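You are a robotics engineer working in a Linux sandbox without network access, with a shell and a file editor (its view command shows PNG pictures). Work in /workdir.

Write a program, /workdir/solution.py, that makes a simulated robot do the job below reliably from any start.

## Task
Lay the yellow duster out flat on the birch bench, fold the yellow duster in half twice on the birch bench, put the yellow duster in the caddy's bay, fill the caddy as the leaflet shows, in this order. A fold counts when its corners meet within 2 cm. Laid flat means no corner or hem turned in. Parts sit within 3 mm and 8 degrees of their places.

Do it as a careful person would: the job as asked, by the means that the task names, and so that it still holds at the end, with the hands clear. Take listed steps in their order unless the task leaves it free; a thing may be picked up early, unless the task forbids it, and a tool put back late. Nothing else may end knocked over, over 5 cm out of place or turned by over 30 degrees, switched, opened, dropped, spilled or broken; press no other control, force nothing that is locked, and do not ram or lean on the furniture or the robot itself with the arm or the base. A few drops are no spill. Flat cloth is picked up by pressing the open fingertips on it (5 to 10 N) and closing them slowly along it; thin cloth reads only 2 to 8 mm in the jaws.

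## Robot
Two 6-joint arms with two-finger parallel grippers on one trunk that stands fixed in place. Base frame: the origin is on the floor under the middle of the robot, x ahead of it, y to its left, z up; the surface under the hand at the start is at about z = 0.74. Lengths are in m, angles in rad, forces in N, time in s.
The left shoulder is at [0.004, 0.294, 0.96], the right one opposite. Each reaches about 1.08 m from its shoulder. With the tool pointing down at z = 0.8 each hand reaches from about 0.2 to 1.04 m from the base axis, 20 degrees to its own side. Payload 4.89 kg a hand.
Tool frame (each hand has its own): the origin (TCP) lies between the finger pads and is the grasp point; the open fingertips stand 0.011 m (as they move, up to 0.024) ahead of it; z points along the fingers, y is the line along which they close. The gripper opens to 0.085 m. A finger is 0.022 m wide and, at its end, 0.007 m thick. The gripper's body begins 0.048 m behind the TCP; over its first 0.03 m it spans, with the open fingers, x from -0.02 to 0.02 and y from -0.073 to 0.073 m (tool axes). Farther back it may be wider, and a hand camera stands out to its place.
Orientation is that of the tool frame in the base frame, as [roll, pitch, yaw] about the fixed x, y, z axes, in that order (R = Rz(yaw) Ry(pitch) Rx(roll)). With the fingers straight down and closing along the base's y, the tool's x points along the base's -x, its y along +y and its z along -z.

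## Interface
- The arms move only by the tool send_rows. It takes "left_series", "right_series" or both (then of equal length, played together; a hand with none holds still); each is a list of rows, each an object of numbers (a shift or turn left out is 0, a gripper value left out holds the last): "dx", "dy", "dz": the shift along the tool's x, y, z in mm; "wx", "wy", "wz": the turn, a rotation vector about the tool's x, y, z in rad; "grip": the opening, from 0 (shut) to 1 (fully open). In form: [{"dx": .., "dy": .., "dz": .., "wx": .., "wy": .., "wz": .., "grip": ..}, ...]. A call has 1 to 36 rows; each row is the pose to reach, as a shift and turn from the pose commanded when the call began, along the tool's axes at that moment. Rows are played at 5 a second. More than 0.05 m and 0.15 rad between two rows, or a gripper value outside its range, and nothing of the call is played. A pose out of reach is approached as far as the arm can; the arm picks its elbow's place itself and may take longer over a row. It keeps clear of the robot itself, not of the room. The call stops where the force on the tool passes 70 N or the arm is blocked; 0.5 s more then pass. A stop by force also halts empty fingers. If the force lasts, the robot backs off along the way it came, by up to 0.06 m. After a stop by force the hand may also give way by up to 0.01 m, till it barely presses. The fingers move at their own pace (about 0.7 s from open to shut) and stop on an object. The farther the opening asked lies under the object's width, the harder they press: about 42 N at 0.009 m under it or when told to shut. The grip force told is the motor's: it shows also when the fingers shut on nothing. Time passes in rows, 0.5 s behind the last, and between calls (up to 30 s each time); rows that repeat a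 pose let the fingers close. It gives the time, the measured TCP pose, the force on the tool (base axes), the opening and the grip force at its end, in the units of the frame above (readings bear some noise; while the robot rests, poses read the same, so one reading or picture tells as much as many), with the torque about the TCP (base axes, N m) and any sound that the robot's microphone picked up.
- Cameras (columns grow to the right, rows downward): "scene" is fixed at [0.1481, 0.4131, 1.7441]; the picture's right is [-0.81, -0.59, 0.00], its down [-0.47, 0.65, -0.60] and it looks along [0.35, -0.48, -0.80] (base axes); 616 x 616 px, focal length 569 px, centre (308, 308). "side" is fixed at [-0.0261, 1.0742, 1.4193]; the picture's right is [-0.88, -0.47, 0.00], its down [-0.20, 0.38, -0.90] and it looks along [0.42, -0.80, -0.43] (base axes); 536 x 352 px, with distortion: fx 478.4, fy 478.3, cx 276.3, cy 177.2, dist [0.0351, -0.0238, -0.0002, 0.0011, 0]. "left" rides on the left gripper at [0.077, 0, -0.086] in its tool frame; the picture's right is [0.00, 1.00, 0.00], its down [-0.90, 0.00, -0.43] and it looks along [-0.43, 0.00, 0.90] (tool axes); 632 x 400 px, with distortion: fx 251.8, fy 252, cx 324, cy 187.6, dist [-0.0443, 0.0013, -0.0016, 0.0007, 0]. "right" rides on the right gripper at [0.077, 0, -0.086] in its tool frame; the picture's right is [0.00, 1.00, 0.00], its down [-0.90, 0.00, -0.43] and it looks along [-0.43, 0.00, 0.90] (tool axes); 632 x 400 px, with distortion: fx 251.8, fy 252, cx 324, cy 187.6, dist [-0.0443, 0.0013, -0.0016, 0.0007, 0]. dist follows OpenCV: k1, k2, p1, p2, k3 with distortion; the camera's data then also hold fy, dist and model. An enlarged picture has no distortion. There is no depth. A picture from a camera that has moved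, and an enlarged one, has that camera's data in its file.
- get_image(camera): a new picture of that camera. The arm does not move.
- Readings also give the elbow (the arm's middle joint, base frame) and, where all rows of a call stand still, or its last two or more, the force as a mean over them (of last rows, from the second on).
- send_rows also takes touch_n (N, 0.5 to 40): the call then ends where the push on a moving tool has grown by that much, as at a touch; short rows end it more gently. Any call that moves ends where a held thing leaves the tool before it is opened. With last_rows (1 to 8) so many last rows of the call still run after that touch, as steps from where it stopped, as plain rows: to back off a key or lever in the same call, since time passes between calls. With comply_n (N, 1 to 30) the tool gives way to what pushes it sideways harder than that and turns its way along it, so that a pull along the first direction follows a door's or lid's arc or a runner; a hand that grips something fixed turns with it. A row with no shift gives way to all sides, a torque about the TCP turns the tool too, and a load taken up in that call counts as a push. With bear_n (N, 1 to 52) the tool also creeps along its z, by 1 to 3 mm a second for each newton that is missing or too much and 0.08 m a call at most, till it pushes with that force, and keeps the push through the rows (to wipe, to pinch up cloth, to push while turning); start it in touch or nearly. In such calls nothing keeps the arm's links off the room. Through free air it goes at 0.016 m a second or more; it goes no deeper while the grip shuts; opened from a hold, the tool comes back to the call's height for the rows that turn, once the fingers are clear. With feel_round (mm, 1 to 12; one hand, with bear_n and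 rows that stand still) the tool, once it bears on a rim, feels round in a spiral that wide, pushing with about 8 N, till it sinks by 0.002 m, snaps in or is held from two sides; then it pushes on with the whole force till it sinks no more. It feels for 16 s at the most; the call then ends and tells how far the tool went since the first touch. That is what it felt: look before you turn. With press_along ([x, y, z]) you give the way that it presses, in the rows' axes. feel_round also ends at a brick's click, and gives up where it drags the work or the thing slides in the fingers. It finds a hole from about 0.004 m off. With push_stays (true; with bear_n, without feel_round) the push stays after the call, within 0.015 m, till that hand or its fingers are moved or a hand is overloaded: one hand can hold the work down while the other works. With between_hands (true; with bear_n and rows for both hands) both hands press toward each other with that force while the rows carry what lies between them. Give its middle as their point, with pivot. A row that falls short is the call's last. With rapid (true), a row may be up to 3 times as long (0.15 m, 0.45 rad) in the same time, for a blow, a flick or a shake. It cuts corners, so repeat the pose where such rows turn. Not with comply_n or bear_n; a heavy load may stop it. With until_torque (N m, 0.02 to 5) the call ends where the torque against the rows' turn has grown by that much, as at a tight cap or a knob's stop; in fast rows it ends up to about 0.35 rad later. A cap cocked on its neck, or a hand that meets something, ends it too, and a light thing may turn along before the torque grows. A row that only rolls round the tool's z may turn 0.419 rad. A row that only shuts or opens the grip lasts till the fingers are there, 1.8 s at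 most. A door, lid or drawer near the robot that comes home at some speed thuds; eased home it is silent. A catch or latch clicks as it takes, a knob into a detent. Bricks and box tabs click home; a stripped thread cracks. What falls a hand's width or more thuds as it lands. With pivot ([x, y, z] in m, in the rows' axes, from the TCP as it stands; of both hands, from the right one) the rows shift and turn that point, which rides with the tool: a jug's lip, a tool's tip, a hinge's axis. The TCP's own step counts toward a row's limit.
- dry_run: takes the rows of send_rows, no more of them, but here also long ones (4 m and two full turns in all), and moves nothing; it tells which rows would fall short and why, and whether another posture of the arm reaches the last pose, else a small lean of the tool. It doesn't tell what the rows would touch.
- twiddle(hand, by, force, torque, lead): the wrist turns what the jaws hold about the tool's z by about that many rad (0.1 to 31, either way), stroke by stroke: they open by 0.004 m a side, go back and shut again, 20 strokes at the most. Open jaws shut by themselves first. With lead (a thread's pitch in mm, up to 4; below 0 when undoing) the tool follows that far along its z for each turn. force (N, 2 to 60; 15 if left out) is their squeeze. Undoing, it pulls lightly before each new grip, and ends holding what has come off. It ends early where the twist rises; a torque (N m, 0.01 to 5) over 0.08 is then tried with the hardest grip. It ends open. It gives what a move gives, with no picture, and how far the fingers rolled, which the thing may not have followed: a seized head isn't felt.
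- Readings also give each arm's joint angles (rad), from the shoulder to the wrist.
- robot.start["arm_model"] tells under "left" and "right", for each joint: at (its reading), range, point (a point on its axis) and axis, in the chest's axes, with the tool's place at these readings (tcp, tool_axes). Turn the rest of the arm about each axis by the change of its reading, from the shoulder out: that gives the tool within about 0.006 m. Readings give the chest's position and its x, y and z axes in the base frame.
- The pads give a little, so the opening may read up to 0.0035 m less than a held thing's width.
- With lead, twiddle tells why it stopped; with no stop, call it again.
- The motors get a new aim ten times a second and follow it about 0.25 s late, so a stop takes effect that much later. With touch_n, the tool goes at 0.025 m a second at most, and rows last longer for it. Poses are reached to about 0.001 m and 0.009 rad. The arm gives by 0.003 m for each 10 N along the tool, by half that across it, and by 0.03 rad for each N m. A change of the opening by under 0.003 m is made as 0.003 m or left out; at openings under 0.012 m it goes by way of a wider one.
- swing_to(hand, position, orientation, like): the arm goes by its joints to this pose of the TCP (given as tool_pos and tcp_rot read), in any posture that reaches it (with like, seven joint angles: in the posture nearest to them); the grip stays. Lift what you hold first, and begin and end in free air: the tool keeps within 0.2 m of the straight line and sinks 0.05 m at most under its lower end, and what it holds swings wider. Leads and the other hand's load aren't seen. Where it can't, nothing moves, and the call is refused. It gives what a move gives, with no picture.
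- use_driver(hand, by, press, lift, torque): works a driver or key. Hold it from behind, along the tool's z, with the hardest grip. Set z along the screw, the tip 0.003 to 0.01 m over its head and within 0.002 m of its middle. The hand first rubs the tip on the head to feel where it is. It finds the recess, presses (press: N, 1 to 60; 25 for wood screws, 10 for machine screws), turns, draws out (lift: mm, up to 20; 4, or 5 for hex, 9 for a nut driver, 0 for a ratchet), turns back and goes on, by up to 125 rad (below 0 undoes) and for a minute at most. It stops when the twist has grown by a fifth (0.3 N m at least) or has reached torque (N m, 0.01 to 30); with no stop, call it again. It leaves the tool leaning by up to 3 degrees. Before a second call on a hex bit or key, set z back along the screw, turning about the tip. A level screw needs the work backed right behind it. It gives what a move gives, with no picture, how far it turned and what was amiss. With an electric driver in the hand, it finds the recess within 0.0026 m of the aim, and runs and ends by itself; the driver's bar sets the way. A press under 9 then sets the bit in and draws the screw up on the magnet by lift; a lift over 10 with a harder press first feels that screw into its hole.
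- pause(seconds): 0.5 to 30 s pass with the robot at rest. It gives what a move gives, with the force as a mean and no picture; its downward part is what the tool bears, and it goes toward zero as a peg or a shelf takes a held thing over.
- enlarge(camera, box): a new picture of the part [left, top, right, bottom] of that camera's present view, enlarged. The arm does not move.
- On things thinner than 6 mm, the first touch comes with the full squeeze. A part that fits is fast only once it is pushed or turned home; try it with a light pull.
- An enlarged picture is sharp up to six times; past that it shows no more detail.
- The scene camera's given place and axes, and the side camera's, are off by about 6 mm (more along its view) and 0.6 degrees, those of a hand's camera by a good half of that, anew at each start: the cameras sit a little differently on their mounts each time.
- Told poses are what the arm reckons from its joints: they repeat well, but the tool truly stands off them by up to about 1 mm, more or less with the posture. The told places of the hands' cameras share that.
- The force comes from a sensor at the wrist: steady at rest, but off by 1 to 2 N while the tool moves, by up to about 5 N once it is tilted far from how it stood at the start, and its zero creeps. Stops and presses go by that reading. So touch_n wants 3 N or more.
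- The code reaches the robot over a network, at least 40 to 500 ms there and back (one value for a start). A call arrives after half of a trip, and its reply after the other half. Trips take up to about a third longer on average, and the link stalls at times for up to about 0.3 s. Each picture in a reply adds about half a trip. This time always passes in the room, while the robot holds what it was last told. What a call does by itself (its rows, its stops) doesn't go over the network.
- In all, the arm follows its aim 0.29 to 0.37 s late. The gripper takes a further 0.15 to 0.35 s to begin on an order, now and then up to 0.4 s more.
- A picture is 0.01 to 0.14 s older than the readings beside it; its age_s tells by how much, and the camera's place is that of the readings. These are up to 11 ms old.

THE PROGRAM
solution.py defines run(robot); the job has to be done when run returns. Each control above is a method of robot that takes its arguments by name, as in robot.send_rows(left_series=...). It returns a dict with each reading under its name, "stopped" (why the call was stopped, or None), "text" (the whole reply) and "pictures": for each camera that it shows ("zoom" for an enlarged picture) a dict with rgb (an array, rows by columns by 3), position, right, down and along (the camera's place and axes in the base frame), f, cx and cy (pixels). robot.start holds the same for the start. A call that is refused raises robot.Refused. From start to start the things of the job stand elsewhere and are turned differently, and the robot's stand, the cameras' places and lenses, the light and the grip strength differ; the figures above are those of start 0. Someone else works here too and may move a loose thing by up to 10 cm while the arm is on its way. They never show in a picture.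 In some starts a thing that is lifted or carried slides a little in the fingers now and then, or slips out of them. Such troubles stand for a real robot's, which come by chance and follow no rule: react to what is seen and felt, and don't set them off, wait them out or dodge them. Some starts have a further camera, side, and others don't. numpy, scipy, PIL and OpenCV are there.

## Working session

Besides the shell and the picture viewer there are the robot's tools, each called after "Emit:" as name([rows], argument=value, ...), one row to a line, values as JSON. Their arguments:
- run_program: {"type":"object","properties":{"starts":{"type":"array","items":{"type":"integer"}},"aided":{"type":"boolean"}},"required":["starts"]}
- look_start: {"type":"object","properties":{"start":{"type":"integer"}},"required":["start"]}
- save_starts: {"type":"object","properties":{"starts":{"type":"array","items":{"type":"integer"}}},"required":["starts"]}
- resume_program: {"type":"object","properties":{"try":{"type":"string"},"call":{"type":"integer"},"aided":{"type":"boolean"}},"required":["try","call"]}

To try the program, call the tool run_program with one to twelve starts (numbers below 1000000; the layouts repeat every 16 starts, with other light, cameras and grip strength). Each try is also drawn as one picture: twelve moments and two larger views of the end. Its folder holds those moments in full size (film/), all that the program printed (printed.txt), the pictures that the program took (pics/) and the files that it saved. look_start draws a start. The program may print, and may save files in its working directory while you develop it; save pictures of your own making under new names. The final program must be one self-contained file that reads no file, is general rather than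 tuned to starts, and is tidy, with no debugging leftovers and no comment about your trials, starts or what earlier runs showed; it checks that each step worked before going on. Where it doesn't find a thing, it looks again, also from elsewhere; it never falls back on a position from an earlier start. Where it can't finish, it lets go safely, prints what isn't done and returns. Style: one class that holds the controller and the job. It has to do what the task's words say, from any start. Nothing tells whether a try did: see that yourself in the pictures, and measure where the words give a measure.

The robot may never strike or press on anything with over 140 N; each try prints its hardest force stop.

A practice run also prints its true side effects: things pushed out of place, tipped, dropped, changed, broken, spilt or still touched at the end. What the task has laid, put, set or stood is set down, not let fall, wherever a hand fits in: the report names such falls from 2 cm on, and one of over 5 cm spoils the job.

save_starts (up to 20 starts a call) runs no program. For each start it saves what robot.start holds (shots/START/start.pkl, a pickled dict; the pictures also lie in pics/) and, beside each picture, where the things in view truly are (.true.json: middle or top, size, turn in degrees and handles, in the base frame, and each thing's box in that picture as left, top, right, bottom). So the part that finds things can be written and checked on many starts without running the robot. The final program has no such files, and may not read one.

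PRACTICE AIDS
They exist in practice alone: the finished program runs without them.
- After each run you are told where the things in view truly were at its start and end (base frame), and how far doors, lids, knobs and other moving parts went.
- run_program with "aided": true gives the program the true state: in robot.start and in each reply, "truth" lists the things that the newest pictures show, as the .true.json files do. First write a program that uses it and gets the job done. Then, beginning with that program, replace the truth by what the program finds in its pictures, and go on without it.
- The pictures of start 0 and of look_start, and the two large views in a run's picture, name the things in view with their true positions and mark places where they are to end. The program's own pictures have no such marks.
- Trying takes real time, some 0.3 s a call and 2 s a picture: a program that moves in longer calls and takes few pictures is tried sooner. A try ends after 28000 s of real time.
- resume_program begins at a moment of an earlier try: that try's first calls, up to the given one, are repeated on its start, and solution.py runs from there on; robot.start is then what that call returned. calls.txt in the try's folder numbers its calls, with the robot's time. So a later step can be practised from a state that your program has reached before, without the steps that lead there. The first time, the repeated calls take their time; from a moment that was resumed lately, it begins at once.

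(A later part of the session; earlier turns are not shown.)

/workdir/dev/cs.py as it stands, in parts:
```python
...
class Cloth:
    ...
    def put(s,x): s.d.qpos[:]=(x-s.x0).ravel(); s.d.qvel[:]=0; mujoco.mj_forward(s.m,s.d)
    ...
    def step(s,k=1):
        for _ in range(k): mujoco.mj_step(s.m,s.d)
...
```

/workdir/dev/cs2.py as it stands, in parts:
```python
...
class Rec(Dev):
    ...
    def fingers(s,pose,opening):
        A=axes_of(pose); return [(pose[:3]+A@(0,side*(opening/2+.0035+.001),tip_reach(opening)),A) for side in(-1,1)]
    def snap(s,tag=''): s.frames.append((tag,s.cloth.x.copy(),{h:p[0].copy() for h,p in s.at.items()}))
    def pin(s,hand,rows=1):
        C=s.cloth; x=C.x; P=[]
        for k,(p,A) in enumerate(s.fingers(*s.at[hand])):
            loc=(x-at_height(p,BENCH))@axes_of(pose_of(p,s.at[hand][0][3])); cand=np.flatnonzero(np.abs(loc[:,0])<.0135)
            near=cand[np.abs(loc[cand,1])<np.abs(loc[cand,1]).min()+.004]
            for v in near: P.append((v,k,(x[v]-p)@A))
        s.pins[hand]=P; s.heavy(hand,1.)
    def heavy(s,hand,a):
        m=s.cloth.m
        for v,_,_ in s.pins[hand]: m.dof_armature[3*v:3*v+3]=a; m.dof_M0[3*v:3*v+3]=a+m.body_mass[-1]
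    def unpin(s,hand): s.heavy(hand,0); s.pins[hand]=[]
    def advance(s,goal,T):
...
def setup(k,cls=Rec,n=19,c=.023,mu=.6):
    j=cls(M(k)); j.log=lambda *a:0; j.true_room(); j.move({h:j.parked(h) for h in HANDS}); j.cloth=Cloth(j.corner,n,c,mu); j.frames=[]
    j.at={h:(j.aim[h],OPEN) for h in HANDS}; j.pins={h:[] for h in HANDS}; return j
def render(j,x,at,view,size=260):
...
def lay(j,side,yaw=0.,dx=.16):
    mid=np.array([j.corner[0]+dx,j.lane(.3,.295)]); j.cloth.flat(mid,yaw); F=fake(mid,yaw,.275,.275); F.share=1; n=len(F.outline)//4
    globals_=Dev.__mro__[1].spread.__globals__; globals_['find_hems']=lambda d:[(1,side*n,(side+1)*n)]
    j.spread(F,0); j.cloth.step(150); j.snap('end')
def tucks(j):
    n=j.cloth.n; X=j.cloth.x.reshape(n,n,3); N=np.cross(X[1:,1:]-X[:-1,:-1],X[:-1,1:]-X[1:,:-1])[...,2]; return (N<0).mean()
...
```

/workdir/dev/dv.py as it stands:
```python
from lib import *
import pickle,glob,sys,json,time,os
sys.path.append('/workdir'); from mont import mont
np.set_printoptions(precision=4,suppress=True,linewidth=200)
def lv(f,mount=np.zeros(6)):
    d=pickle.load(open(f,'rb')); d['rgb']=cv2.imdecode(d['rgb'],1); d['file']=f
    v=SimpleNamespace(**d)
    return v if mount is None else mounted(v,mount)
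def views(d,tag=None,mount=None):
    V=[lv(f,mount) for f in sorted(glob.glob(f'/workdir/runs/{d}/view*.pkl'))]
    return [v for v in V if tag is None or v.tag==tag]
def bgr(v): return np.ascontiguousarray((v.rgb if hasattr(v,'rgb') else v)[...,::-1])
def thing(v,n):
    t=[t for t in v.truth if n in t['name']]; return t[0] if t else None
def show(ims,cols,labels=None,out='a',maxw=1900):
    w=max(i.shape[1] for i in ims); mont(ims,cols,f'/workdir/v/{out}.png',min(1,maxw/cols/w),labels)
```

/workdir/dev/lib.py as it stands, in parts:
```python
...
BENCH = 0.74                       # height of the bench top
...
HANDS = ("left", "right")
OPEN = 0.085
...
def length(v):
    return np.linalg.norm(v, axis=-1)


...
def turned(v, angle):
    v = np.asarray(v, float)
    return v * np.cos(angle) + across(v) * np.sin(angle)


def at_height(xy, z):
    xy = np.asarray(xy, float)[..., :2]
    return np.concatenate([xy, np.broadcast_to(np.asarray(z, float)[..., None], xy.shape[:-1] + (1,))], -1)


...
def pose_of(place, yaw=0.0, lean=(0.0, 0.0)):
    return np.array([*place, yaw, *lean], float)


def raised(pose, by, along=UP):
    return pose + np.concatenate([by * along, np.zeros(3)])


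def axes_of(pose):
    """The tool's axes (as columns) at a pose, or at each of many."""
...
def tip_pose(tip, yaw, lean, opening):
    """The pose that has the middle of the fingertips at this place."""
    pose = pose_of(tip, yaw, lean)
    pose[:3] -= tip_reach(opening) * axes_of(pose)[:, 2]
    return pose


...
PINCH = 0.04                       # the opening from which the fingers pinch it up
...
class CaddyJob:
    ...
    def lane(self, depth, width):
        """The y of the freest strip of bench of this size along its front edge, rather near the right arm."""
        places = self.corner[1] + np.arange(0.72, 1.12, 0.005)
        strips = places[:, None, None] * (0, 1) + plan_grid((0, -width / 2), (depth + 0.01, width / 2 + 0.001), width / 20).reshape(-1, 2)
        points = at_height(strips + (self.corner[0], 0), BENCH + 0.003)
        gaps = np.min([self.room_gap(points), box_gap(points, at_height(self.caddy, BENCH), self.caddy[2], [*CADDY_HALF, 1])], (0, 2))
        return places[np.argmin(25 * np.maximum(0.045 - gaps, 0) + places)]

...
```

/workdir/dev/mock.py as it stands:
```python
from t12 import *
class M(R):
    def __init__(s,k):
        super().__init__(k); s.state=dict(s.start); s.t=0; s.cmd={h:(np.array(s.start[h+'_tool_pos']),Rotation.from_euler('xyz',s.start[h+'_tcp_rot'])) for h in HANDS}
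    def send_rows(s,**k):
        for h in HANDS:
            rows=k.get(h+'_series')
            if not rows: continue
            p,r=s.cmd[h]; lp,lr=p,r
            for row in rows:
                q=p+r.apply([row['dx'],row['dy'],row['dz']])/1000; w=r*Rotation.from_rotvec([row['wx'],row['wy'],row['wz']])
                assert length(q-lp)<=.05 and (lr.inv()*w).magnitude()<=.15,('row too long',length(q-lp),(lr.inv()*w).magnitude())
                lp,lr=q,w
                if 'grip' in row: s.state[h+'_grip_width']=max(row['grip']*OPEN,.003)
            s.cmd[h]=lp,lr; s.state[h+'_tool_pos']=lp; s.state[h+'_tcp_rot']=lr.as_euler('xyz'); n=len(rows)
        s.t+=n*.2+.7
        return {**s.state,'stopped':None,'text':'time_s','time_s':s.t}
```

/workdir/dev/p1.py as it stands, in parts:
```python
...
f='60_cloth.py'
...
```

View /workdir/v/a.png

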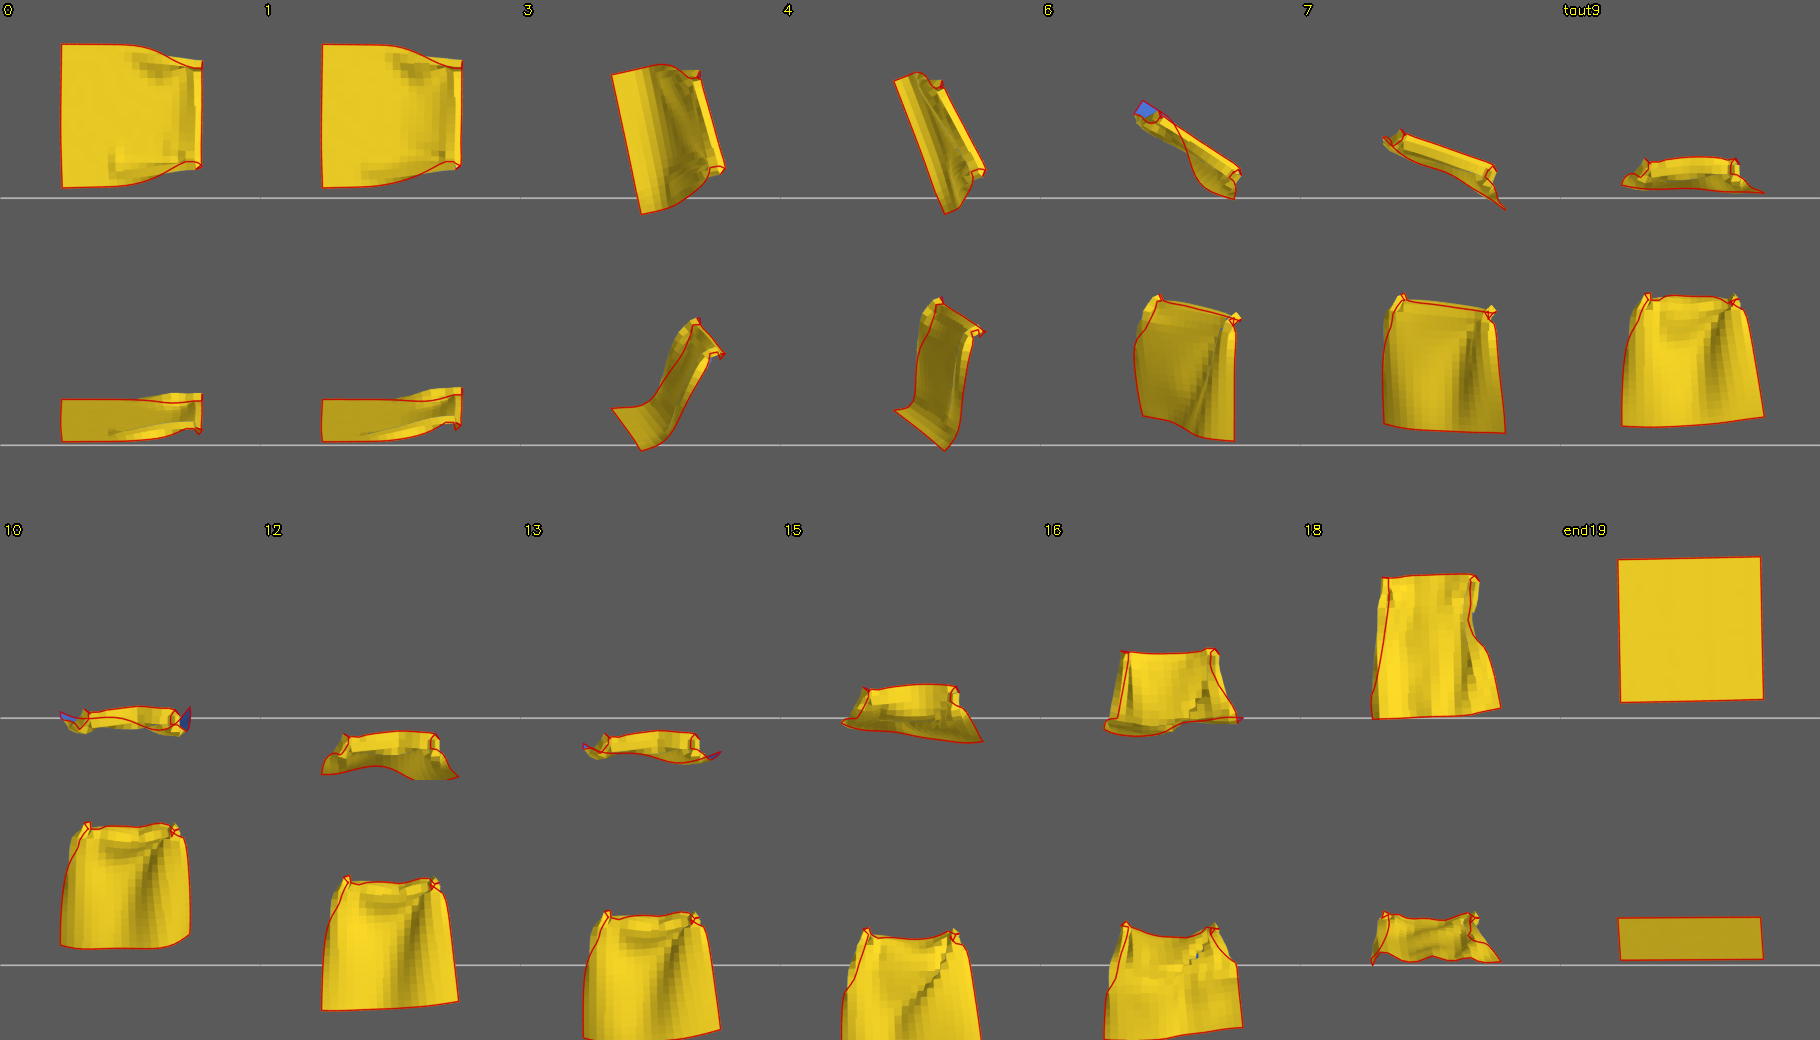

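```bash
cd /workdir/dev; sed -e "s/            txt+=' | %s %s %s>%s.*/            ci=length(C-q).argmin(); a=A.get(before[h],[9]*4); b=B.get(after,[9]*4)\n            if 20<off[0]<40 and 0<off[1]<32 and max(a[1:3])<5.5: rows.append((kind,before[h],int(ci)%2,round(ln,1),np.mean(b[1:3])>5.5,run[-3:]+tag,H(b),off[1].round(),pl[1] if h=='left' else pl[2],round(1000*(float(st[3])-float(st[1])))))/" -e "s/^        print(run.*//" t56.py > t57.py; cat >> t57.py <<'EOF'
import collections
G=collections.defaultdict(list)
for r in rows: G[r[:3]].append(r)
for k in sorted(G): print(k,sum(r[4] for r in G[k]),len(G[k]),' '.join('%s%s/%.0f/%s/%d'%('*' if r[4] else '',r[3],r[7],r[8][:3],r[9]) for r in G[k]))
EOF
timeout 200 python3 t57.py
```

```text
('F', 'L', 0) 0 1 0.0/13/0/10
('L', 'F', 0) 1 8 -0.6/1/0/17 *-0.6/5/0.5/23 -0.6/4/0.5/23 -0.6/3/0/13 -0.4/8/0/20 -0.7/9/0/11 -0.6/3/0/28 -0.4/6/0/15
('L', 'F', 1) 1 3 -0.4/17/0.5/30 *-0.6/8/0/22 -0.4/8/0/19
('L', 'N', 0) 0 5 0.2/30/0/30 0.0/14/0/13 0.0/15/0/22 0.0/12/0/22 0.0/10/0/19
('L', 'N', 1) 4 11 0.0/12/0/17 0.2/17/0/23 *0.0/10/0/23 0.0/10/0/13 0.4/18/0/-3 *0.0/8/0/23 *0.0/12/0/20 *0.0/13/0/11 0.0/7/0/28 0.0/11/0/11 0.0/1/0/15
('R', 'F', 0) 0 13 0.0/11/0/18 0.0/10/0/12 0.0/10/0/26 0.0/7/0/22 0.0/14/0/31 0.0/10/0/22 0.0/12/0/19 0.0/16/0/17 0.0/9/0/8 0.0/13/0/39 0.0/13/0/12 0.0/8/0/16 0.0/14/0/7
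('R', 'F', 1) 0 14 0.0/19/0/18 0.0/23/0/10 0.0/14/0/28 -0.4/14/0/21 0.0/9/0/6 -0.4/13/0/27 0.0/9/0/28 0.0/17/0/33 -0.4/12/0/27 0.0/18/0/30 -0.4/14/0/17 0.0/9/0/16 0.0/23/0/22 0.0/15/0/10
('R', 'N', 0) 2 20 0.2/15/0.2/18 0.6/20/0.5/20 0.4/17/0.7/26 0.4/22/0.2/10 0.4/19/0.5/10 0.4/19/0.5/67 0.2/17/0.5/28 0.4/20/0.5/17 0.0/1/0.2/21 0.4/19/0.2/6 0.4/21/0.2/25 0.6/16/0.5/27 *0.4/15/0.2/28 0.0/13/0.2/14 0.4/7/0.7/33 *0.4/7/0.2/30 0.4/16/0/16 0.4/15/0/22 0.4/16/0.2/10 0.4/27/0.2/18
('R', 'N', 1) 13 25 0.4/15/0.2/16 0.2/16/0.2/18 0.6/19/0.7/70 0.4/16/0.2/12 0.4/17/0.2/26 0.4/19/0.2/22 0.4/14/0.2/21 0.4/8/0.2/22 0.4/16/0.5/21 *0.4/18/0.2/22 *0.4/17/0.7/19 *0.4/16/0.7/22 *0.4/17/0.2/10 *0.4/15/0.5/17 *0.4/16/0.5/12 0.4/19/0.2/29 0.4/18/0.2/13 *0.4/20/0.2/8 *0.4/15/0.2/85 *0.4/19/0/34 *0.4/18/0/39 *0.4/14/0/12 *0.4/15/0.2/11 *0.4/19/0.2/16 0.4/22/0.5/7
```

```bash
cd /workdir/dev; cat > cs3.py <<'EOF'
from cs2 import *
from multiprocessing import Pool
def one(a):
    n,c,mu,yaw=a; j=setup(14,n=n,c=c,mu=mu); j.rate=.16; t=time.time(); mid=np.array([j.corner[0]+.16,j.lane(.3,.295)])
    flat=j.cloth.flat; j.cloth.flat=lambda m,y:flat(m,y+yaw); lay(j,0)
    F=j.frames; k=[i for i,f in enumerate(F) if f[0]=='taut'][0]
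    return np.vstack([render(j,*F[i][1:],v,200) for i,v in((k,(0,.2)),(-2,(0,1.57)),(-1,(0,1.57)))]),'%d %.3f %.1f %.1f %.2f'%(*a,tucks(j))
if __name__=='__main__':
    A=[(n,c,mu,yaw) for n,c,mu in((19,.019,.6),(19,.016,.6),(19,.019,1.),(23,.019,.6)) for yaw in(0,np.pi/2)]
    R=Pool(2).map(one,A); show([r[0] for r in R],8,[r[1] for r in R]); print([r[1] for r in R])
EOF
time OMP_NUM_THREADS=1 timeout 400 python3 -u cs3.py
```

```text
['19 0.019 0.6 0.0 0.06', '19 0.019 0.6 1.6 0.07', '19 0.016 0.6 0.0 0.03', '19 0.016 0.6 1.6 0.09', '19 0.019 1.0 0.0 0.06', '19 0.019 1.0 1.6 0.04', '23 0.019 0.6 0.0 0.06', '23 0.019 0.6 1.6 0.07']
real	1m15.407s
user	2m28.324s
sys	0m0.412s
```

View /workdir/v/a.png

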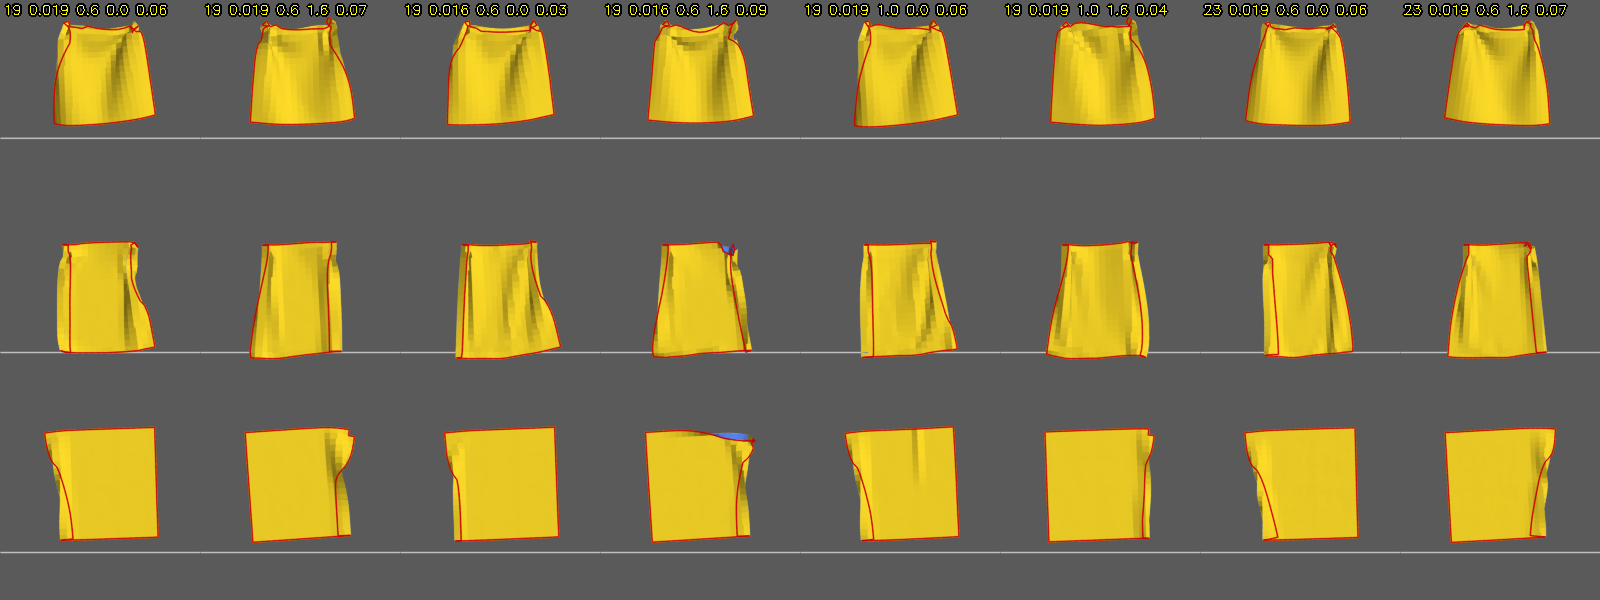

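```bash
cd /workdir/dev; cat > cs4.py <<'EOF'
from cs2 import *
from multiprocessing import Pool
def run(j,skip=.01,turn=0.,deep=.012,twist=0.,splay=0.,lean=.4,plain=0,flip=0,slack=0.,yaw=0.,w=PINCH,high=0.,roll=0.):
    c=j.corner; mid=np.array([c[0]+.16,j.lane(.3,.295)]); j.cloth.flat(mid,yaw); S=dict(left=1,right=-1); x0=mid[0]+.1375
    # turn>0: the ridge points inward (toward the middle of the cloth)
    dy=skip+w/2*abs(np.cos(turn))+.011*abs(np.sin(turn))*(abs(turn)>.7); dx=deep+(w/2)*abs(np.sin(turn))
    def at(x,z,gap,tw,sp,tilt,o=0): return {h:tip_pose((x,mid[1]+s*gap/2,z),s*tw,-s*sp*np.array([0,1])-(tilt,0),o) for h,s in S.items()}
    g=.275-2*dy; P=at(x0-dx,BENCH+.001,g,turn,0,0,w); j.at={h:(P[h],w) for h in HANDS}
    for h in HANDS: j.pin(h)
    near=w*abs(np.cos(turn))
    for t in np.linspace(0,1,8)[1:]: j.advance({h:(p,w*(1-t)) for h,p in at(x0-dx,BENCH+.001,g-near*t,turn,0,0,w*(1-t)).items()},.06)
    (a,b)=[[v for v,k,l in j.pins[h]] for h in HANDS]; G=length(j.cloth.x0[a][:,None]-j.cloth.x0[b]).min()+.004-slack+.02*abs(np.sin(turn))*0
    if abs(turn)>.7: G=g-near-slack
    hang=.263; D=hang+.025; e=c[0]+D; tw=turn+twist
    W=[(x0-dx,.03,g-near,turn,0,0),(x0-.1,.2,g-near,turn,0,0),(c[0]+.06,hang+.01,g-near,tw,splay,lean),(c[0]+.06,hang+.01,G,tw,splay,lean)]
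    if plain: W+=[(c[0]+.06,.24,G,tw,splay,0),(c[0]+.2,.12,G,tw,splay,0),(e-.04,.022,G,tw,splay,0),(e,.006,G,tw,splay,0)]
    else: W+=[(c[0]-.045,hang+.01,G,tw,splay,lean),(c[0]-.045,.055+high,G,tw,splay,lean),(c[0]+.05,.045+high,G,tw,splay,lean/2),(e-.04,.022+high,G,tw,splay,0),(e,.006,G,tw,splay,0)]
    last=np.array((x0-dx,.001,g-near,turn,0,0))
    for k,q in enumerate(np.array(W)):
        T=max(length((q-last)[:2])/.2,.3); n=int(T/.1)+1
        for t in np.linspace(0,1,n+1)[1:]:
            r=last+(q-last)*t; j.advance({h:(p,0) for h,p in at(r[0],BENCH+r[1],*r[2:]).items()},T/n)
        last=q
        if k in(3,5): j.advance(dict(j.at),.25)
        j.snap()
    for t in np.linspace(0,1,8)[1:]: j.advance({h:(p,w*t) for h,p in at(e,BENCH+.002,G+(near+.008)*t,turn,0,0,w*t).items()},.06)
    for h in HANDS: j.unpin(h)
    j.cloth.step(200); j.snap()
def one(a):
    (n,c,mu,yaw),V=a; j=setup(14,n=n,c=c,mu=mu); run(j,yaw=yaw,**eval('dict(%s)'%V)); F=j.frames
    return np.vstack([render(j,*F[i][1:],v,170) for i,v in((-2,(0,1.57)),(-1,(0,1.57)))]),'%s %.2f'%(V,tucks(j))
if __name__=='__main__':
    MODELS=[(19,.019,.6,0),(19,.016,1.,np.pi/2)]
    R=Pool(2).map(one,[(m,V) for V in sys.argv[1:] for m in MODELS]); show([r[0] for r in R],10,[r[1] for r in R]); print([r[1] for r in R])
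EOF
time OMP_NUM_THREADS=1 timeout 560 python3 -u cs4.py "" twist=.6 twist=-.6 turn=.5 turn=-.5 turn=1.57 plain=1 splay=.6 splay=-.5 high=.1
```

```text
[' 0.03', ' 0.10', 'twist=.6 0.11', 'twist=.6 0.04', 'twist=-.6 0.03', 'twist=-.6 0.09', 'turn=.5 0.03', 'turn=.5 0.08', 'turn=-.5 0.00', 'turn=-.5 0.00', 'turn=1.57 0.00', 'turn=1.57 0.04', 'plain=1 0.11', 'plain=1 0.06', 'splay=.6 0.04', 'splay=.6 0.05', 'splay=-.5 0.03', 'splay=-.5 0.10', 'high=.1 0.00', 'high=.1 0.05']
real	1m47.568s
user	3m14.070s
sys	0m0.462s
```

View /workdir/v/a.png

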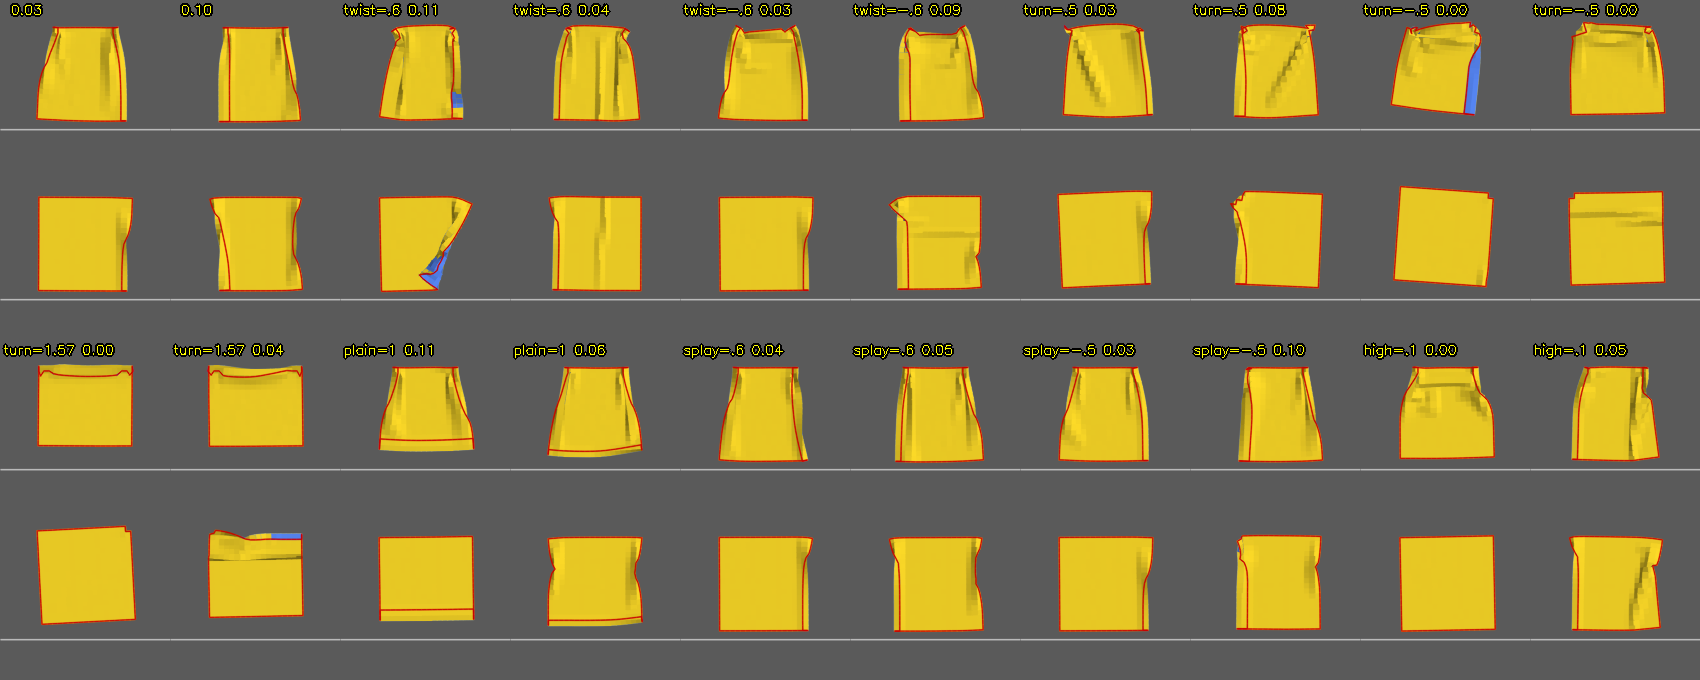

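```bash
cd /workdir/dev; python3 - <<'EOF'
s=open('cs4.py').read()
s=s.replace("high=0.,roll=0.)","high=0.,drag=0.)")
s=s.replace("    j.cloth.step(200); j.snap()\n","""    j.cloth.step(200); j.snap()
    if drag:
        n=j.cloth.n; X=j.cloth.x.reshape(n,n,3); N=np.cross(X[1:,1:]-X[:-1,:-1],X[:-1,1:]-X[1:,:-1])[...,2]
        if (N<0).any():
            s=-np.sign(X[1:,1:][N<0][:,1].mean()-mid[1]); p=pose_of((mid[0]-.02,mid[1]+s*.09,BENCH+.012),np.pi/2); j.at['left']=(p,OPEN); j.pin('left')
            for t in np.linspace(0,drag,10)[1:]: j.advance({'left':(raised(p,t,np.array([0,s,0])),OPEN)},.15)
            j.unpin('left'); j.cloth.step(100)
        j.snap()
""")
s=s.replace("MODELS=[(19,.019,.6,0),(19,.016,1.,np.pi/2)]","MODELS=[(19,.019,.6,0),(19,.016,1.,np.pi/2),(21,.017,.5,0),(17,.017,.8,0)]").replace("R],10,","R],12,")
open('cs4.py','w').write(s)
EOF
time OMP_NUM_THREADS=1 timeout 570 python3 -u cs4.py drag=.08 turn=-.3 turn=-.5 turn=-.69 turn=-.5,high=.06 high=.13 turn=-.5,deep=.004 skip=0.001 w=.025
```

```text
['drag=.08 0.00', 'drag=.08 0.06', 'drag=.08 0.00', 'drag=.08 0.04', 'turn=-.3 0.00', 'turn=-.3 0.00', 'turn=-.3 0.02', 'turn=-.3 0.02', 'turn=-.5 0.00', 'turn=-.5 0.00', 'turn=-.5 0.00', 'turn=-.5 0.02', 'turn=-.69 0.01', 'turn=-.69 0.01', 'turn=-.69 0.00', 'turn=-.69 0.04', 'turn=-.5,high=.06 0.01', 'turn=-.5,high=.06 0.00', 'turn=-.5,high=.06 0.00', 'turn=-.5,high=.06 0.00', 'high=.13 0.00', 'high=.13 0.02', 'high=.13 0.00', 'high=.13 0.07', 'turn=-.5,deep=.004 0.00', 'turn=-.5,deep=.004 0.03', 'turn=-.5,deep=.004 0.00', 'turn=-.5,deep=.004 0.04', 'skip=0.001 0.04', 'skip=0.001 0.02', 'skip=0.001 0.03', 'skip=0.001 0.06', 'w=.025 0.00', 'w=.025 0.04', 'w=.025 0.00', 'w=.025 0.00']
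real	2m35.977s
user	4m37.078s
sys	0m0.496s
```

View /workdir/v/a.png

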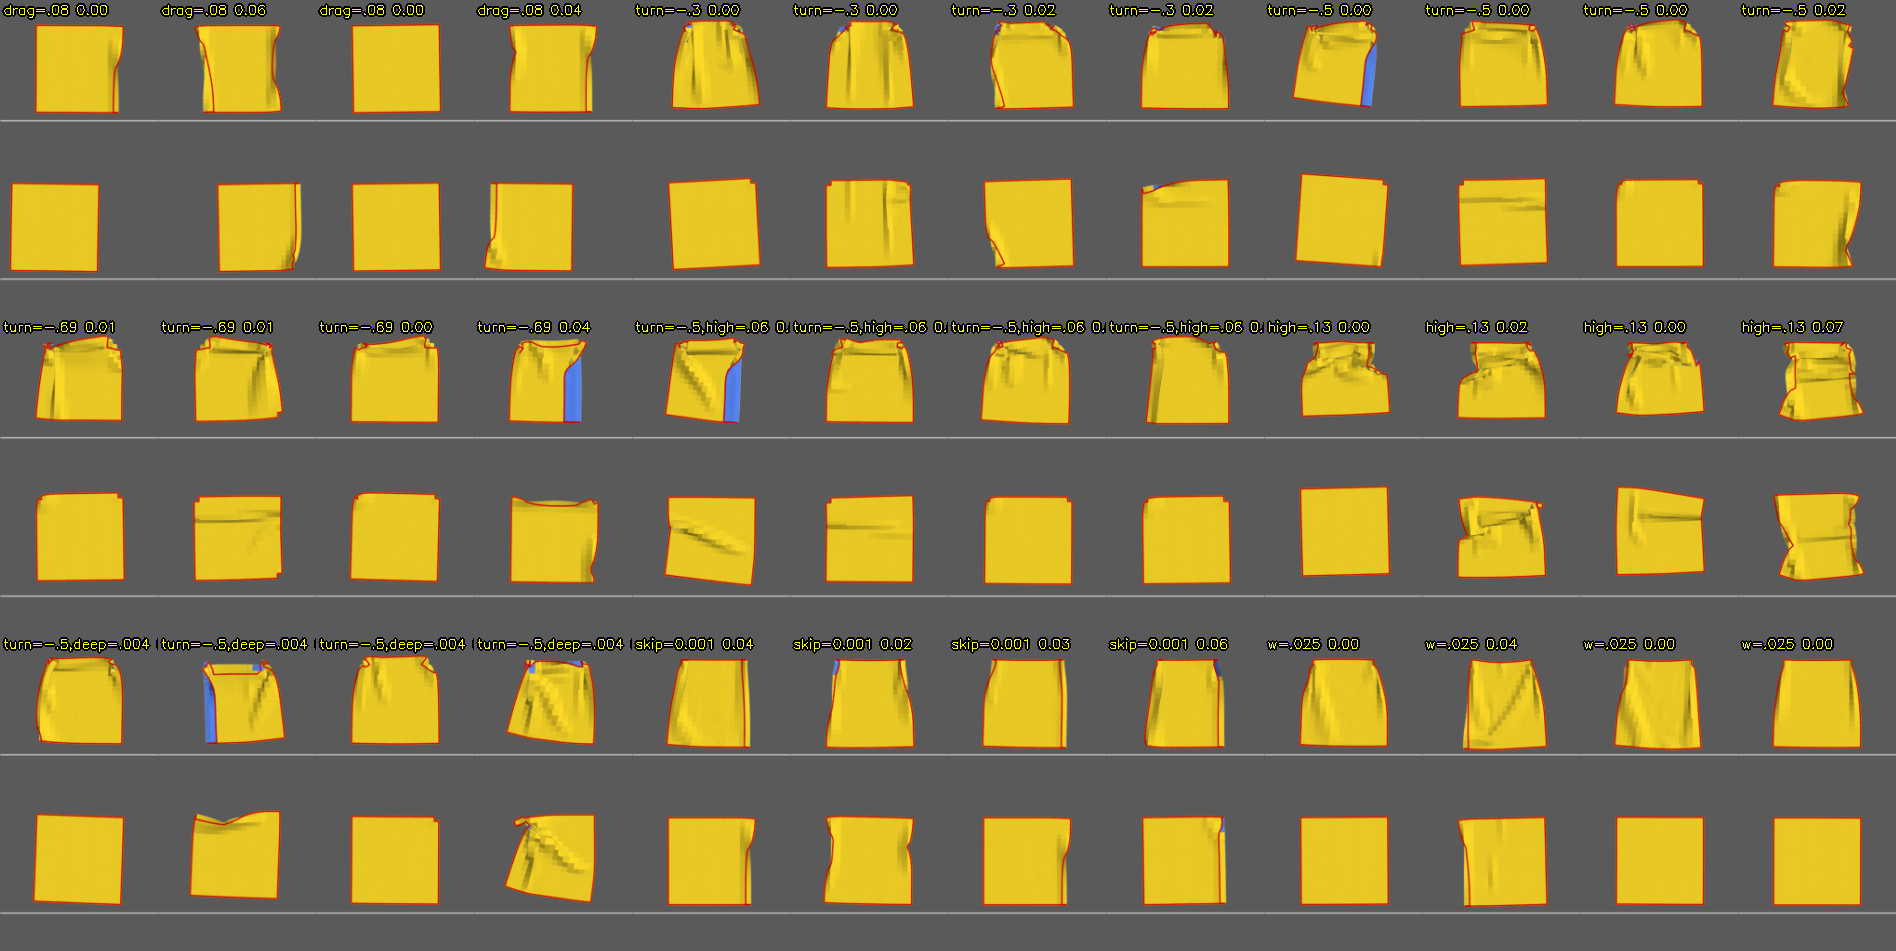

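```bash
cd /workdir/dev; cat > cs5.py <<'EOF'
from cs2 import *
from multiprocessing import Pool
def half(j,par,over=.024):
    C=j.cloth; u=turned(C.x0[:,:2],par*np.pi/2); o=j.corner+(0,1.31)
    x=np.c_[o[0]+.036+.1375-np.abs(u[:,0]),o[1]+over-.1375+u[:,1],BENCH+.0008+.0022*(u[:,0]>1e-4)+.0011*(np.abs(u[:,0])<1e-4)]
    C.put(x); C.step(120); return u,o
def run(j,par,inset=.038,H=.095,short=.005,side=0.,l0=.45,l1=2.7,lean=.9,roll=0.,z=.012,over=0.,twist=0.,p=1.):
    u,o=half(j,par); C=j.cloth; out=np.array([0,1.]); start=at_height(o+(.036+inset,.01),BENCH+.006)
    P=tip_pose(start,0,-1.0*out,0); A=axes_of(P); j.at['left']=(P,0); F=j.fingers(P,0)
    V=np.flatnonzero((np.abs(.1375-np.abs(u[:,0])-inset)<.0135)&(u[:,1]>.1375-.0165)); j.pins['left']=[]
    for v in V:
        b=.02-(.1375-u[v,1]); q=start-b*A[:,2]+A[:,0]*A[0,0]*(C.x[v,0]-start[0])+np.sign(u[v,0])*.0009*A[:,1]*np.sign(A[2,1]); j.pins['left'].append((v,0,(q-F[0][0])@A))
    j.heavy('left',1.)
    def adv(P,T):
        F=j.fingers(P,0); n=round(T/C.dt); a=C.x[V]; b=np.array([F[0][0]+F[0][1]@l for v,k,l in j.pins['left']]); Q=C.d.qpos.reshape(-1,3); W=C.d.qvel.reshape(-1,3)
        for i in range(n): Q[V]=a+(b-a)*i/n-C.x0[V]; W[V]=(b-a)/T; mujoco.mj_step(C.m,C.d)
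    adv(P,.3); end=C.x[np.argmin(u[:,1]+np.abs(u[:,0]-.1375))]; goal=np.array([start[0],end[1]+.02+short,BENCH+z])
    for k,a in enumerate(np.linspace(0,np.pi,19)[1:]):
        late=np.sin(a)*min(a/2,1)
        P=tip_pose(start+(goal-start)*(1-np.cos(a))/2+(side*late,-over*np.sin(a)*(a/np.pi)**2,H*np.sin(a)**p),twist*late,np.interp(a,(l0,l1),(-1,lean))*out+(roll*late,0),0); adv(P,.13)
        if k in(11,14): j.snap()
    adv(P,.1); j.snap(); j.unpin('left'); C.step(200); j.snap()
    X=C.x; I=lambda a,b:np.argmin(length(u-(a,b))); h=.1375
    own=X[[I(h,h),I(-h,h),I(h,-h),I(-h,-h)]]
    return length(own[:,None]-own).max()*1000,(own[:2].mean(0)-own[2:].mean(0))[:2]*1000,(X[I(0,h)]-X[I(0,-h)])[:2]*1000
def one(a):
    (n,c,mu,par),V=a; j=setup(14,n=n,c=c,mu=mu); j.lane=lambda *a:j.corner[1]+1.2; r=run(j,par,**eval('dict(%s)'%V)); F=j.frames
    return np.vstack([render(j,*F[i][1:],v,300)[y:y+130,70:230] for i,v,y in((-3,(1.57,.2),120),(-1,(0,1.57),100))]),'%s'%V,'q%.0f(%.0f,%.0f) c(%.0f,%.0f)'%(r[0],*r[1],*r[2])
if __name__=='__main__':
    MODELS=[(19,.018,.6,0),(19,.018,.6,1),(19,.016,1.,0),(21,.02,.5,1)]
    R=Pool(2).map(one,[(m,V) for V in sys.argv[1:] for m in MODELS],1); show([r[0] for r in R],12,[r[1] for r in R])
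    for k in range(0,len(R),4): print('%-28s'%R[k][1],' | '.join(r[2] for r in R[k:k+4]))
EOF
time OMP_NUM_THREADS=1 timeout 570 python3 -u cs5.py "" inset=.055 side=.03 H=.06
```

```text
                             q10(3,0) c(2,2) | q4(-2,0) c(-2,-1) | q5(-2,1) c(-2,-0) | q6(2,-1) c(2,-1)
inset=.055                   q4(2,-1) c(2,1) | q4(-2,0) c(-2,-1) | q3(2,-0) c(2,1) | q4(-2,0) c(-2,-1)
side=.03                     q4(2,-0) c(2,2) | q39(6,-30) c(1,-32) | q3(-1,0) c(-1,0) | q5(1,-1) c(2,-1)
H=.06                        q4(2,1) c(2,3) | q9(-5,3) c(-4,-2) | q4(-1,0) c(-1,0) | q4(-2,1) c(-3,0)
real	2m43.629s
user	5m6.428s
sys	0m0.171s
```

View /workdir/v/a.png

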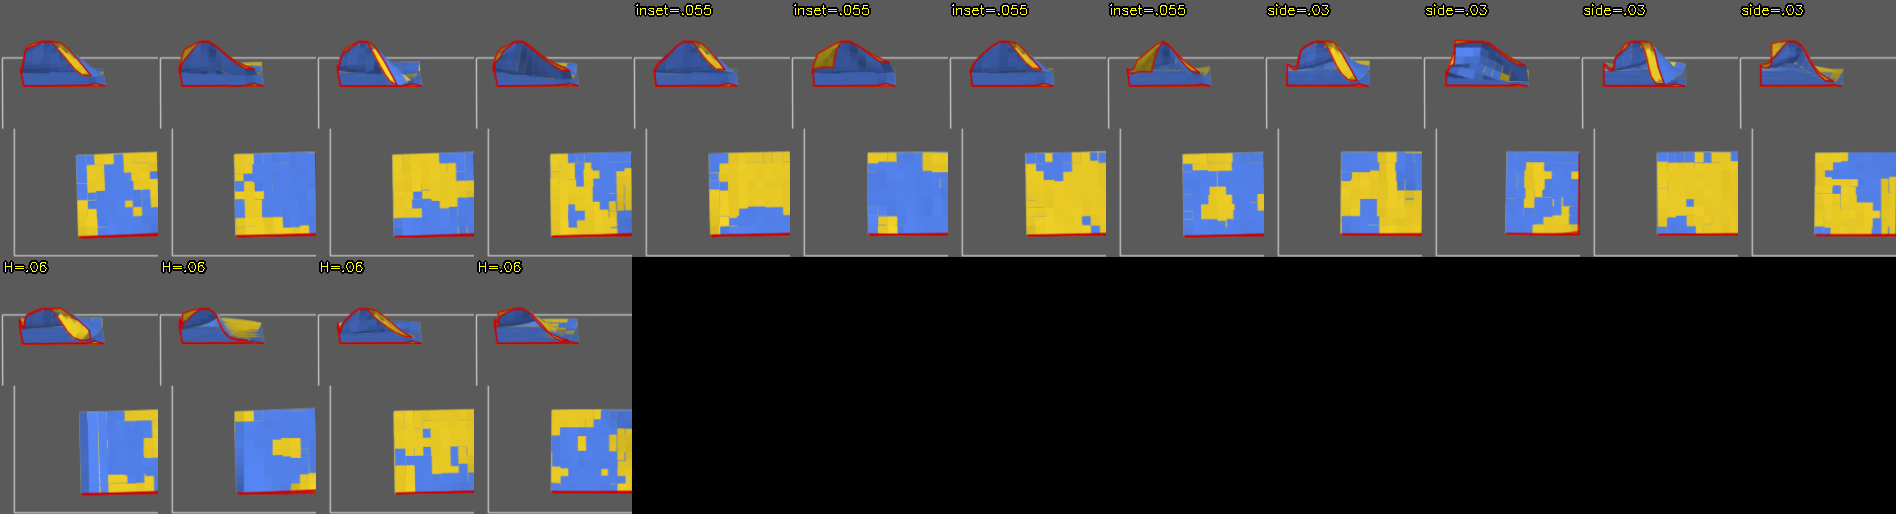

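```bash
cd /workdir/runs; for d in 03[3-9]_* 04[0-9]_* 050_* 05[12]_*; do if grep -q -E "quarter [0-9]{1,2} " $d/log.txt 2>/dev/null; then echo "== $d $(grep VARIANT $d/log.txt | cut -c1-90 | head -1)"; grep -E "\] C (held|laid|it|wide)|quarter [0-9]{1,2} " $d/log.txt | grep -B3 -A1 -E "quarter [0-9]{1,2} " | head -5 | sed -e 's/SHAPE//; s/TRUE//' | cut -c1-150; fi; done 2>/dev/null | head -120
```

```text
== 045_start113 [0 0] VARIANT tilt=0.0,op=60,tow=30,peek=1,limit=620
[470 491]  it8 stage 0 area 0.271 sides [142 138 136 159] gap 23 skew 2 h90 13  open 0.28 half 20 quarter 25 top 15 cz 15 bay 0
== 045_start116 [0 0] VARIANT tilt=0.15,op=50,tow=40,peek=1,limit=620
[618 599]  it5 stage 0 area 0.264 sides [139 141 157 131] gap 14 skew 2 h90 12  open 0.27 half 10 quarter 24 top 20 cz 10 bay 0
== 045_start117 [0 0] VARIANT tilt=0.15,op=50,tow=40,peek=1,limit=620
[154 343]  it5 stage 0 area 0.273 sides [150 139 137 153] gap 18 skew 10 h90 15  open 0.28 half 19 quarter 36 top 26 cz 8 bay 0
== 045_start118 [0 0] VARIANT tilt=0.3,op=60,tow=40,peek=1,limit=620
[239 581]  it8 stage 0 area 0.263 sides [136 139 131 156] gap 9 skew 7 h90 10  open 0.27 half 9 quarter 27 top 16 cz 9 bay 0
== 045_start119 [0 0] VARIANT tilt=0.0,op=60,tow=30,peek=1,limit=620
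[183 407]  it6 stage 3 area 0.267 sides [144 134 149 141] gap 12 skew -11 h90 16  open 0.27 half 13 quarter 24 top 22 cz 4 bay 0
== 045_start120 [0 0] VARIANT tilt=0.3,op=60,tow=40,peek=1,limit=620
[448 534]  it7 stage 3 area 0.251 sides [137 134 129 149] gap 7 skew -2 h90 17  open 0.26 half 22 quarter 25 top 19 cz 14 bay 0
[468 600]  it8 stage 3 area 0.235 sides [123 128 149 132] gap 11 skew 1 h90 18  open 0.25 half 23 quarter 27 top 24 cz 14 bay 0
[494 671]  it9 stage 0 area 0.267 sides [130 156 147 143] gap 18 skew -5 h90 17  open 0.27 half 30 quarter 42 top 35 cz 22 bay 1
== 045_start121 [0 0] VARIANT tilt=0.15,op=50,tow=40,peek=1,limit=620
[205 512]  it7 stage 3 area 0.264 sides [144 135 145 141] gap 13 skew -3 h90 14  open 0.26 half 19 quarter 29 top 27 cz 4 bay 0
[231 568]  it8 stage 0 area 0.279 sides [142 139 150 153] gap 12 skew 11 h90 16  open 0.27 half 9 quarter 38 top 33 cz 33 bay 1
== 045_start123 [0 0] VARIANT tilt=0.15,op=50,tow=40,peek=1,limit=620
[300 597]  it8 stage 3 area 0.258 sides [139 137 136 144] gap 3 skew 4 h90 8  open 0.26 half 8 quarter 17 top 13 cz 4 bay 0
[320 672]  it9 stage 3 area 0.257 sides [138 138 137 143] gap 5 skew 2 h90 11  open 0.27 half 11 quarter 15 top 16 cz 5 bay 0
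[340 748]  it10 stage 3 area 0.253 sides [134 140 135 142] gap 5 skew -3 h90 10  open 0.26 half 9 quarter 16 top 17 cz 5 bay 0
== 048_start15 [0 0] VARIANT peek=1
[11 204] C it0 (49,-215,5) (51,-490,4) (49,-490,3) (51,-218,1) tips [ 173. -274.  302.] w 85.1
[26 233] C it1 (38,29,-4) (44,-246,4) (42,-246,3) (40,24,-10) tips [164. -31. 302.] w 85.1
[29 239] C wide (38,29,-4) (44,-246,4) (42,-246,3) (40,24,-10) tips [104.  11.  -9.] w 41.6
[52 272]  it2 stage 3 area 0.256 sides [137 140 139 138] gap 13 skew -5 h90 17  open 0.27 half 23 quarter 43 top 19 cz 6 bay 0
[52 272] C it2 (80,-265,1) (44,-245,4) (42,-246,3) (59,-256,6) tips [ 168. -138.  193.] w 84.9
== 049_start15 [0 0] VARIANT peek=1,ins=27
[11 204] C it0 (49,-215,5) (51,-490,4) (49,-490,3) (51,-218,1) tips [ 173. -274.  302.] w 85.1
[26 232] C it1 (37,29,-7) (38,-244,4) (36,-245,3) (39,25,-13) tips [161. -31. 299.] w 85.1
[29 239] C wide (37,29,-7) (38,-244,4) (36,-245,3) (39,25,-13) tips [63. 15. -9.] w 41.6
[52 272]  it2 stage 3 area 0.260 sides [134 144 141 145] gap 22 skew 5 h90 17  open 0.26 half 14 quarter 15 top 23 cz 4 bay 0
[52 272] C it2 (42,-257,1) (39,-243,2) (37,-244,1) (33,-246,4) tips [ 157. -140.  193.] w 85.1
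== 050_start125 [0 0] VARIANT ins=42,wipe=0,peek=1,limit=540,fill=580
[204 507] C it7 (51,-104,1) (54,-377,3) (59,-381,4) (50,-106,1) tips [ 174. -162.  304.] w 85.3
[218 534] C it8 (42,30,-5) (36,-242,3) (41,-247,4) (40,27,-10) tips [161. -30. 302.] w 85.3
[223 549] C laid (44,-240,17) (37,-242,3) (41,-247,4) (42,-234,22) tips [  79. -223.   12.] w 1.9
[235 570]  it9 stage 3 area 0.252 sides [136 135 140 137] gap 5 skew 0 h90 18  open 0.25 half 12 quarter 12 top 22 cz 11 bay 0
[235 570] C it9 (41,-247,4) (36,-242,3) (41,-247,3) (38,-238,11) tips [ 160. -129.  193.] w 84.8
== 050_start127 [0 0] VARIANT ins=35,wipe=1,peek=1,limit=540,fill=580
[181 489] C it6 (51,-220,3) (50,-218,1) (52,-491,1) (54,-491,2) tips [ 175. -273.  304.] w 85.2
[195 520] C it7 (43,25,-3) (42,22,-13) (28,-247,1) (30,-247,2) tips [158. -33. 307.] w 85.2
[200 537] C laid (31,-238,19) (30,-233,19) (27,-240,1) (29,-239,2) tips [  64. -225.   12.] w 2.0
[216 573]  it8 stage 3 area 0.254 sides [137 135 139 139] gap 7 skew 2 h90 15  open 0.26 half 10 quarter 13 top 20 cz 5 bay 0
[216 573] C it8 (30,-248,5) (25,-236,5) (27,-239,1) (28,-239,2) tips [ 154. -130.  193.] w 85.2
== 050_start130 [0 0] VARIANT ins=35,wipe=0,peek=1,limit=540,fill=580
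[176 409] C it6 (51,-556,5) (50,-552,4) (49,-275,1) (50,-289,16) tips [ 174. -335.  307.] w 85.3
[190 438] C it7 (36,-251,5) (35,-247,4) (38,28,-9) (39,21,7) tips [162. -32. 304.] w 85.3
[195 454] C laid (35,-249,6) (35,-245,5) (35,-239,29) (38,-242,21) tips [  71. -225.   12.] w 2.0
[207 474]  it8 stage 3 area 0.256 sides [138 138 137 140] gap 5 skew -2 h90 10  open 0.25 half 5 quarter 7 top 11 cz 7 bay 0
[207 474] C it8 (35,-249,1) (34,-246,1) (33,-249,7) (35,-248,2) tips [ 158. -131.  193.] w 85.3
```

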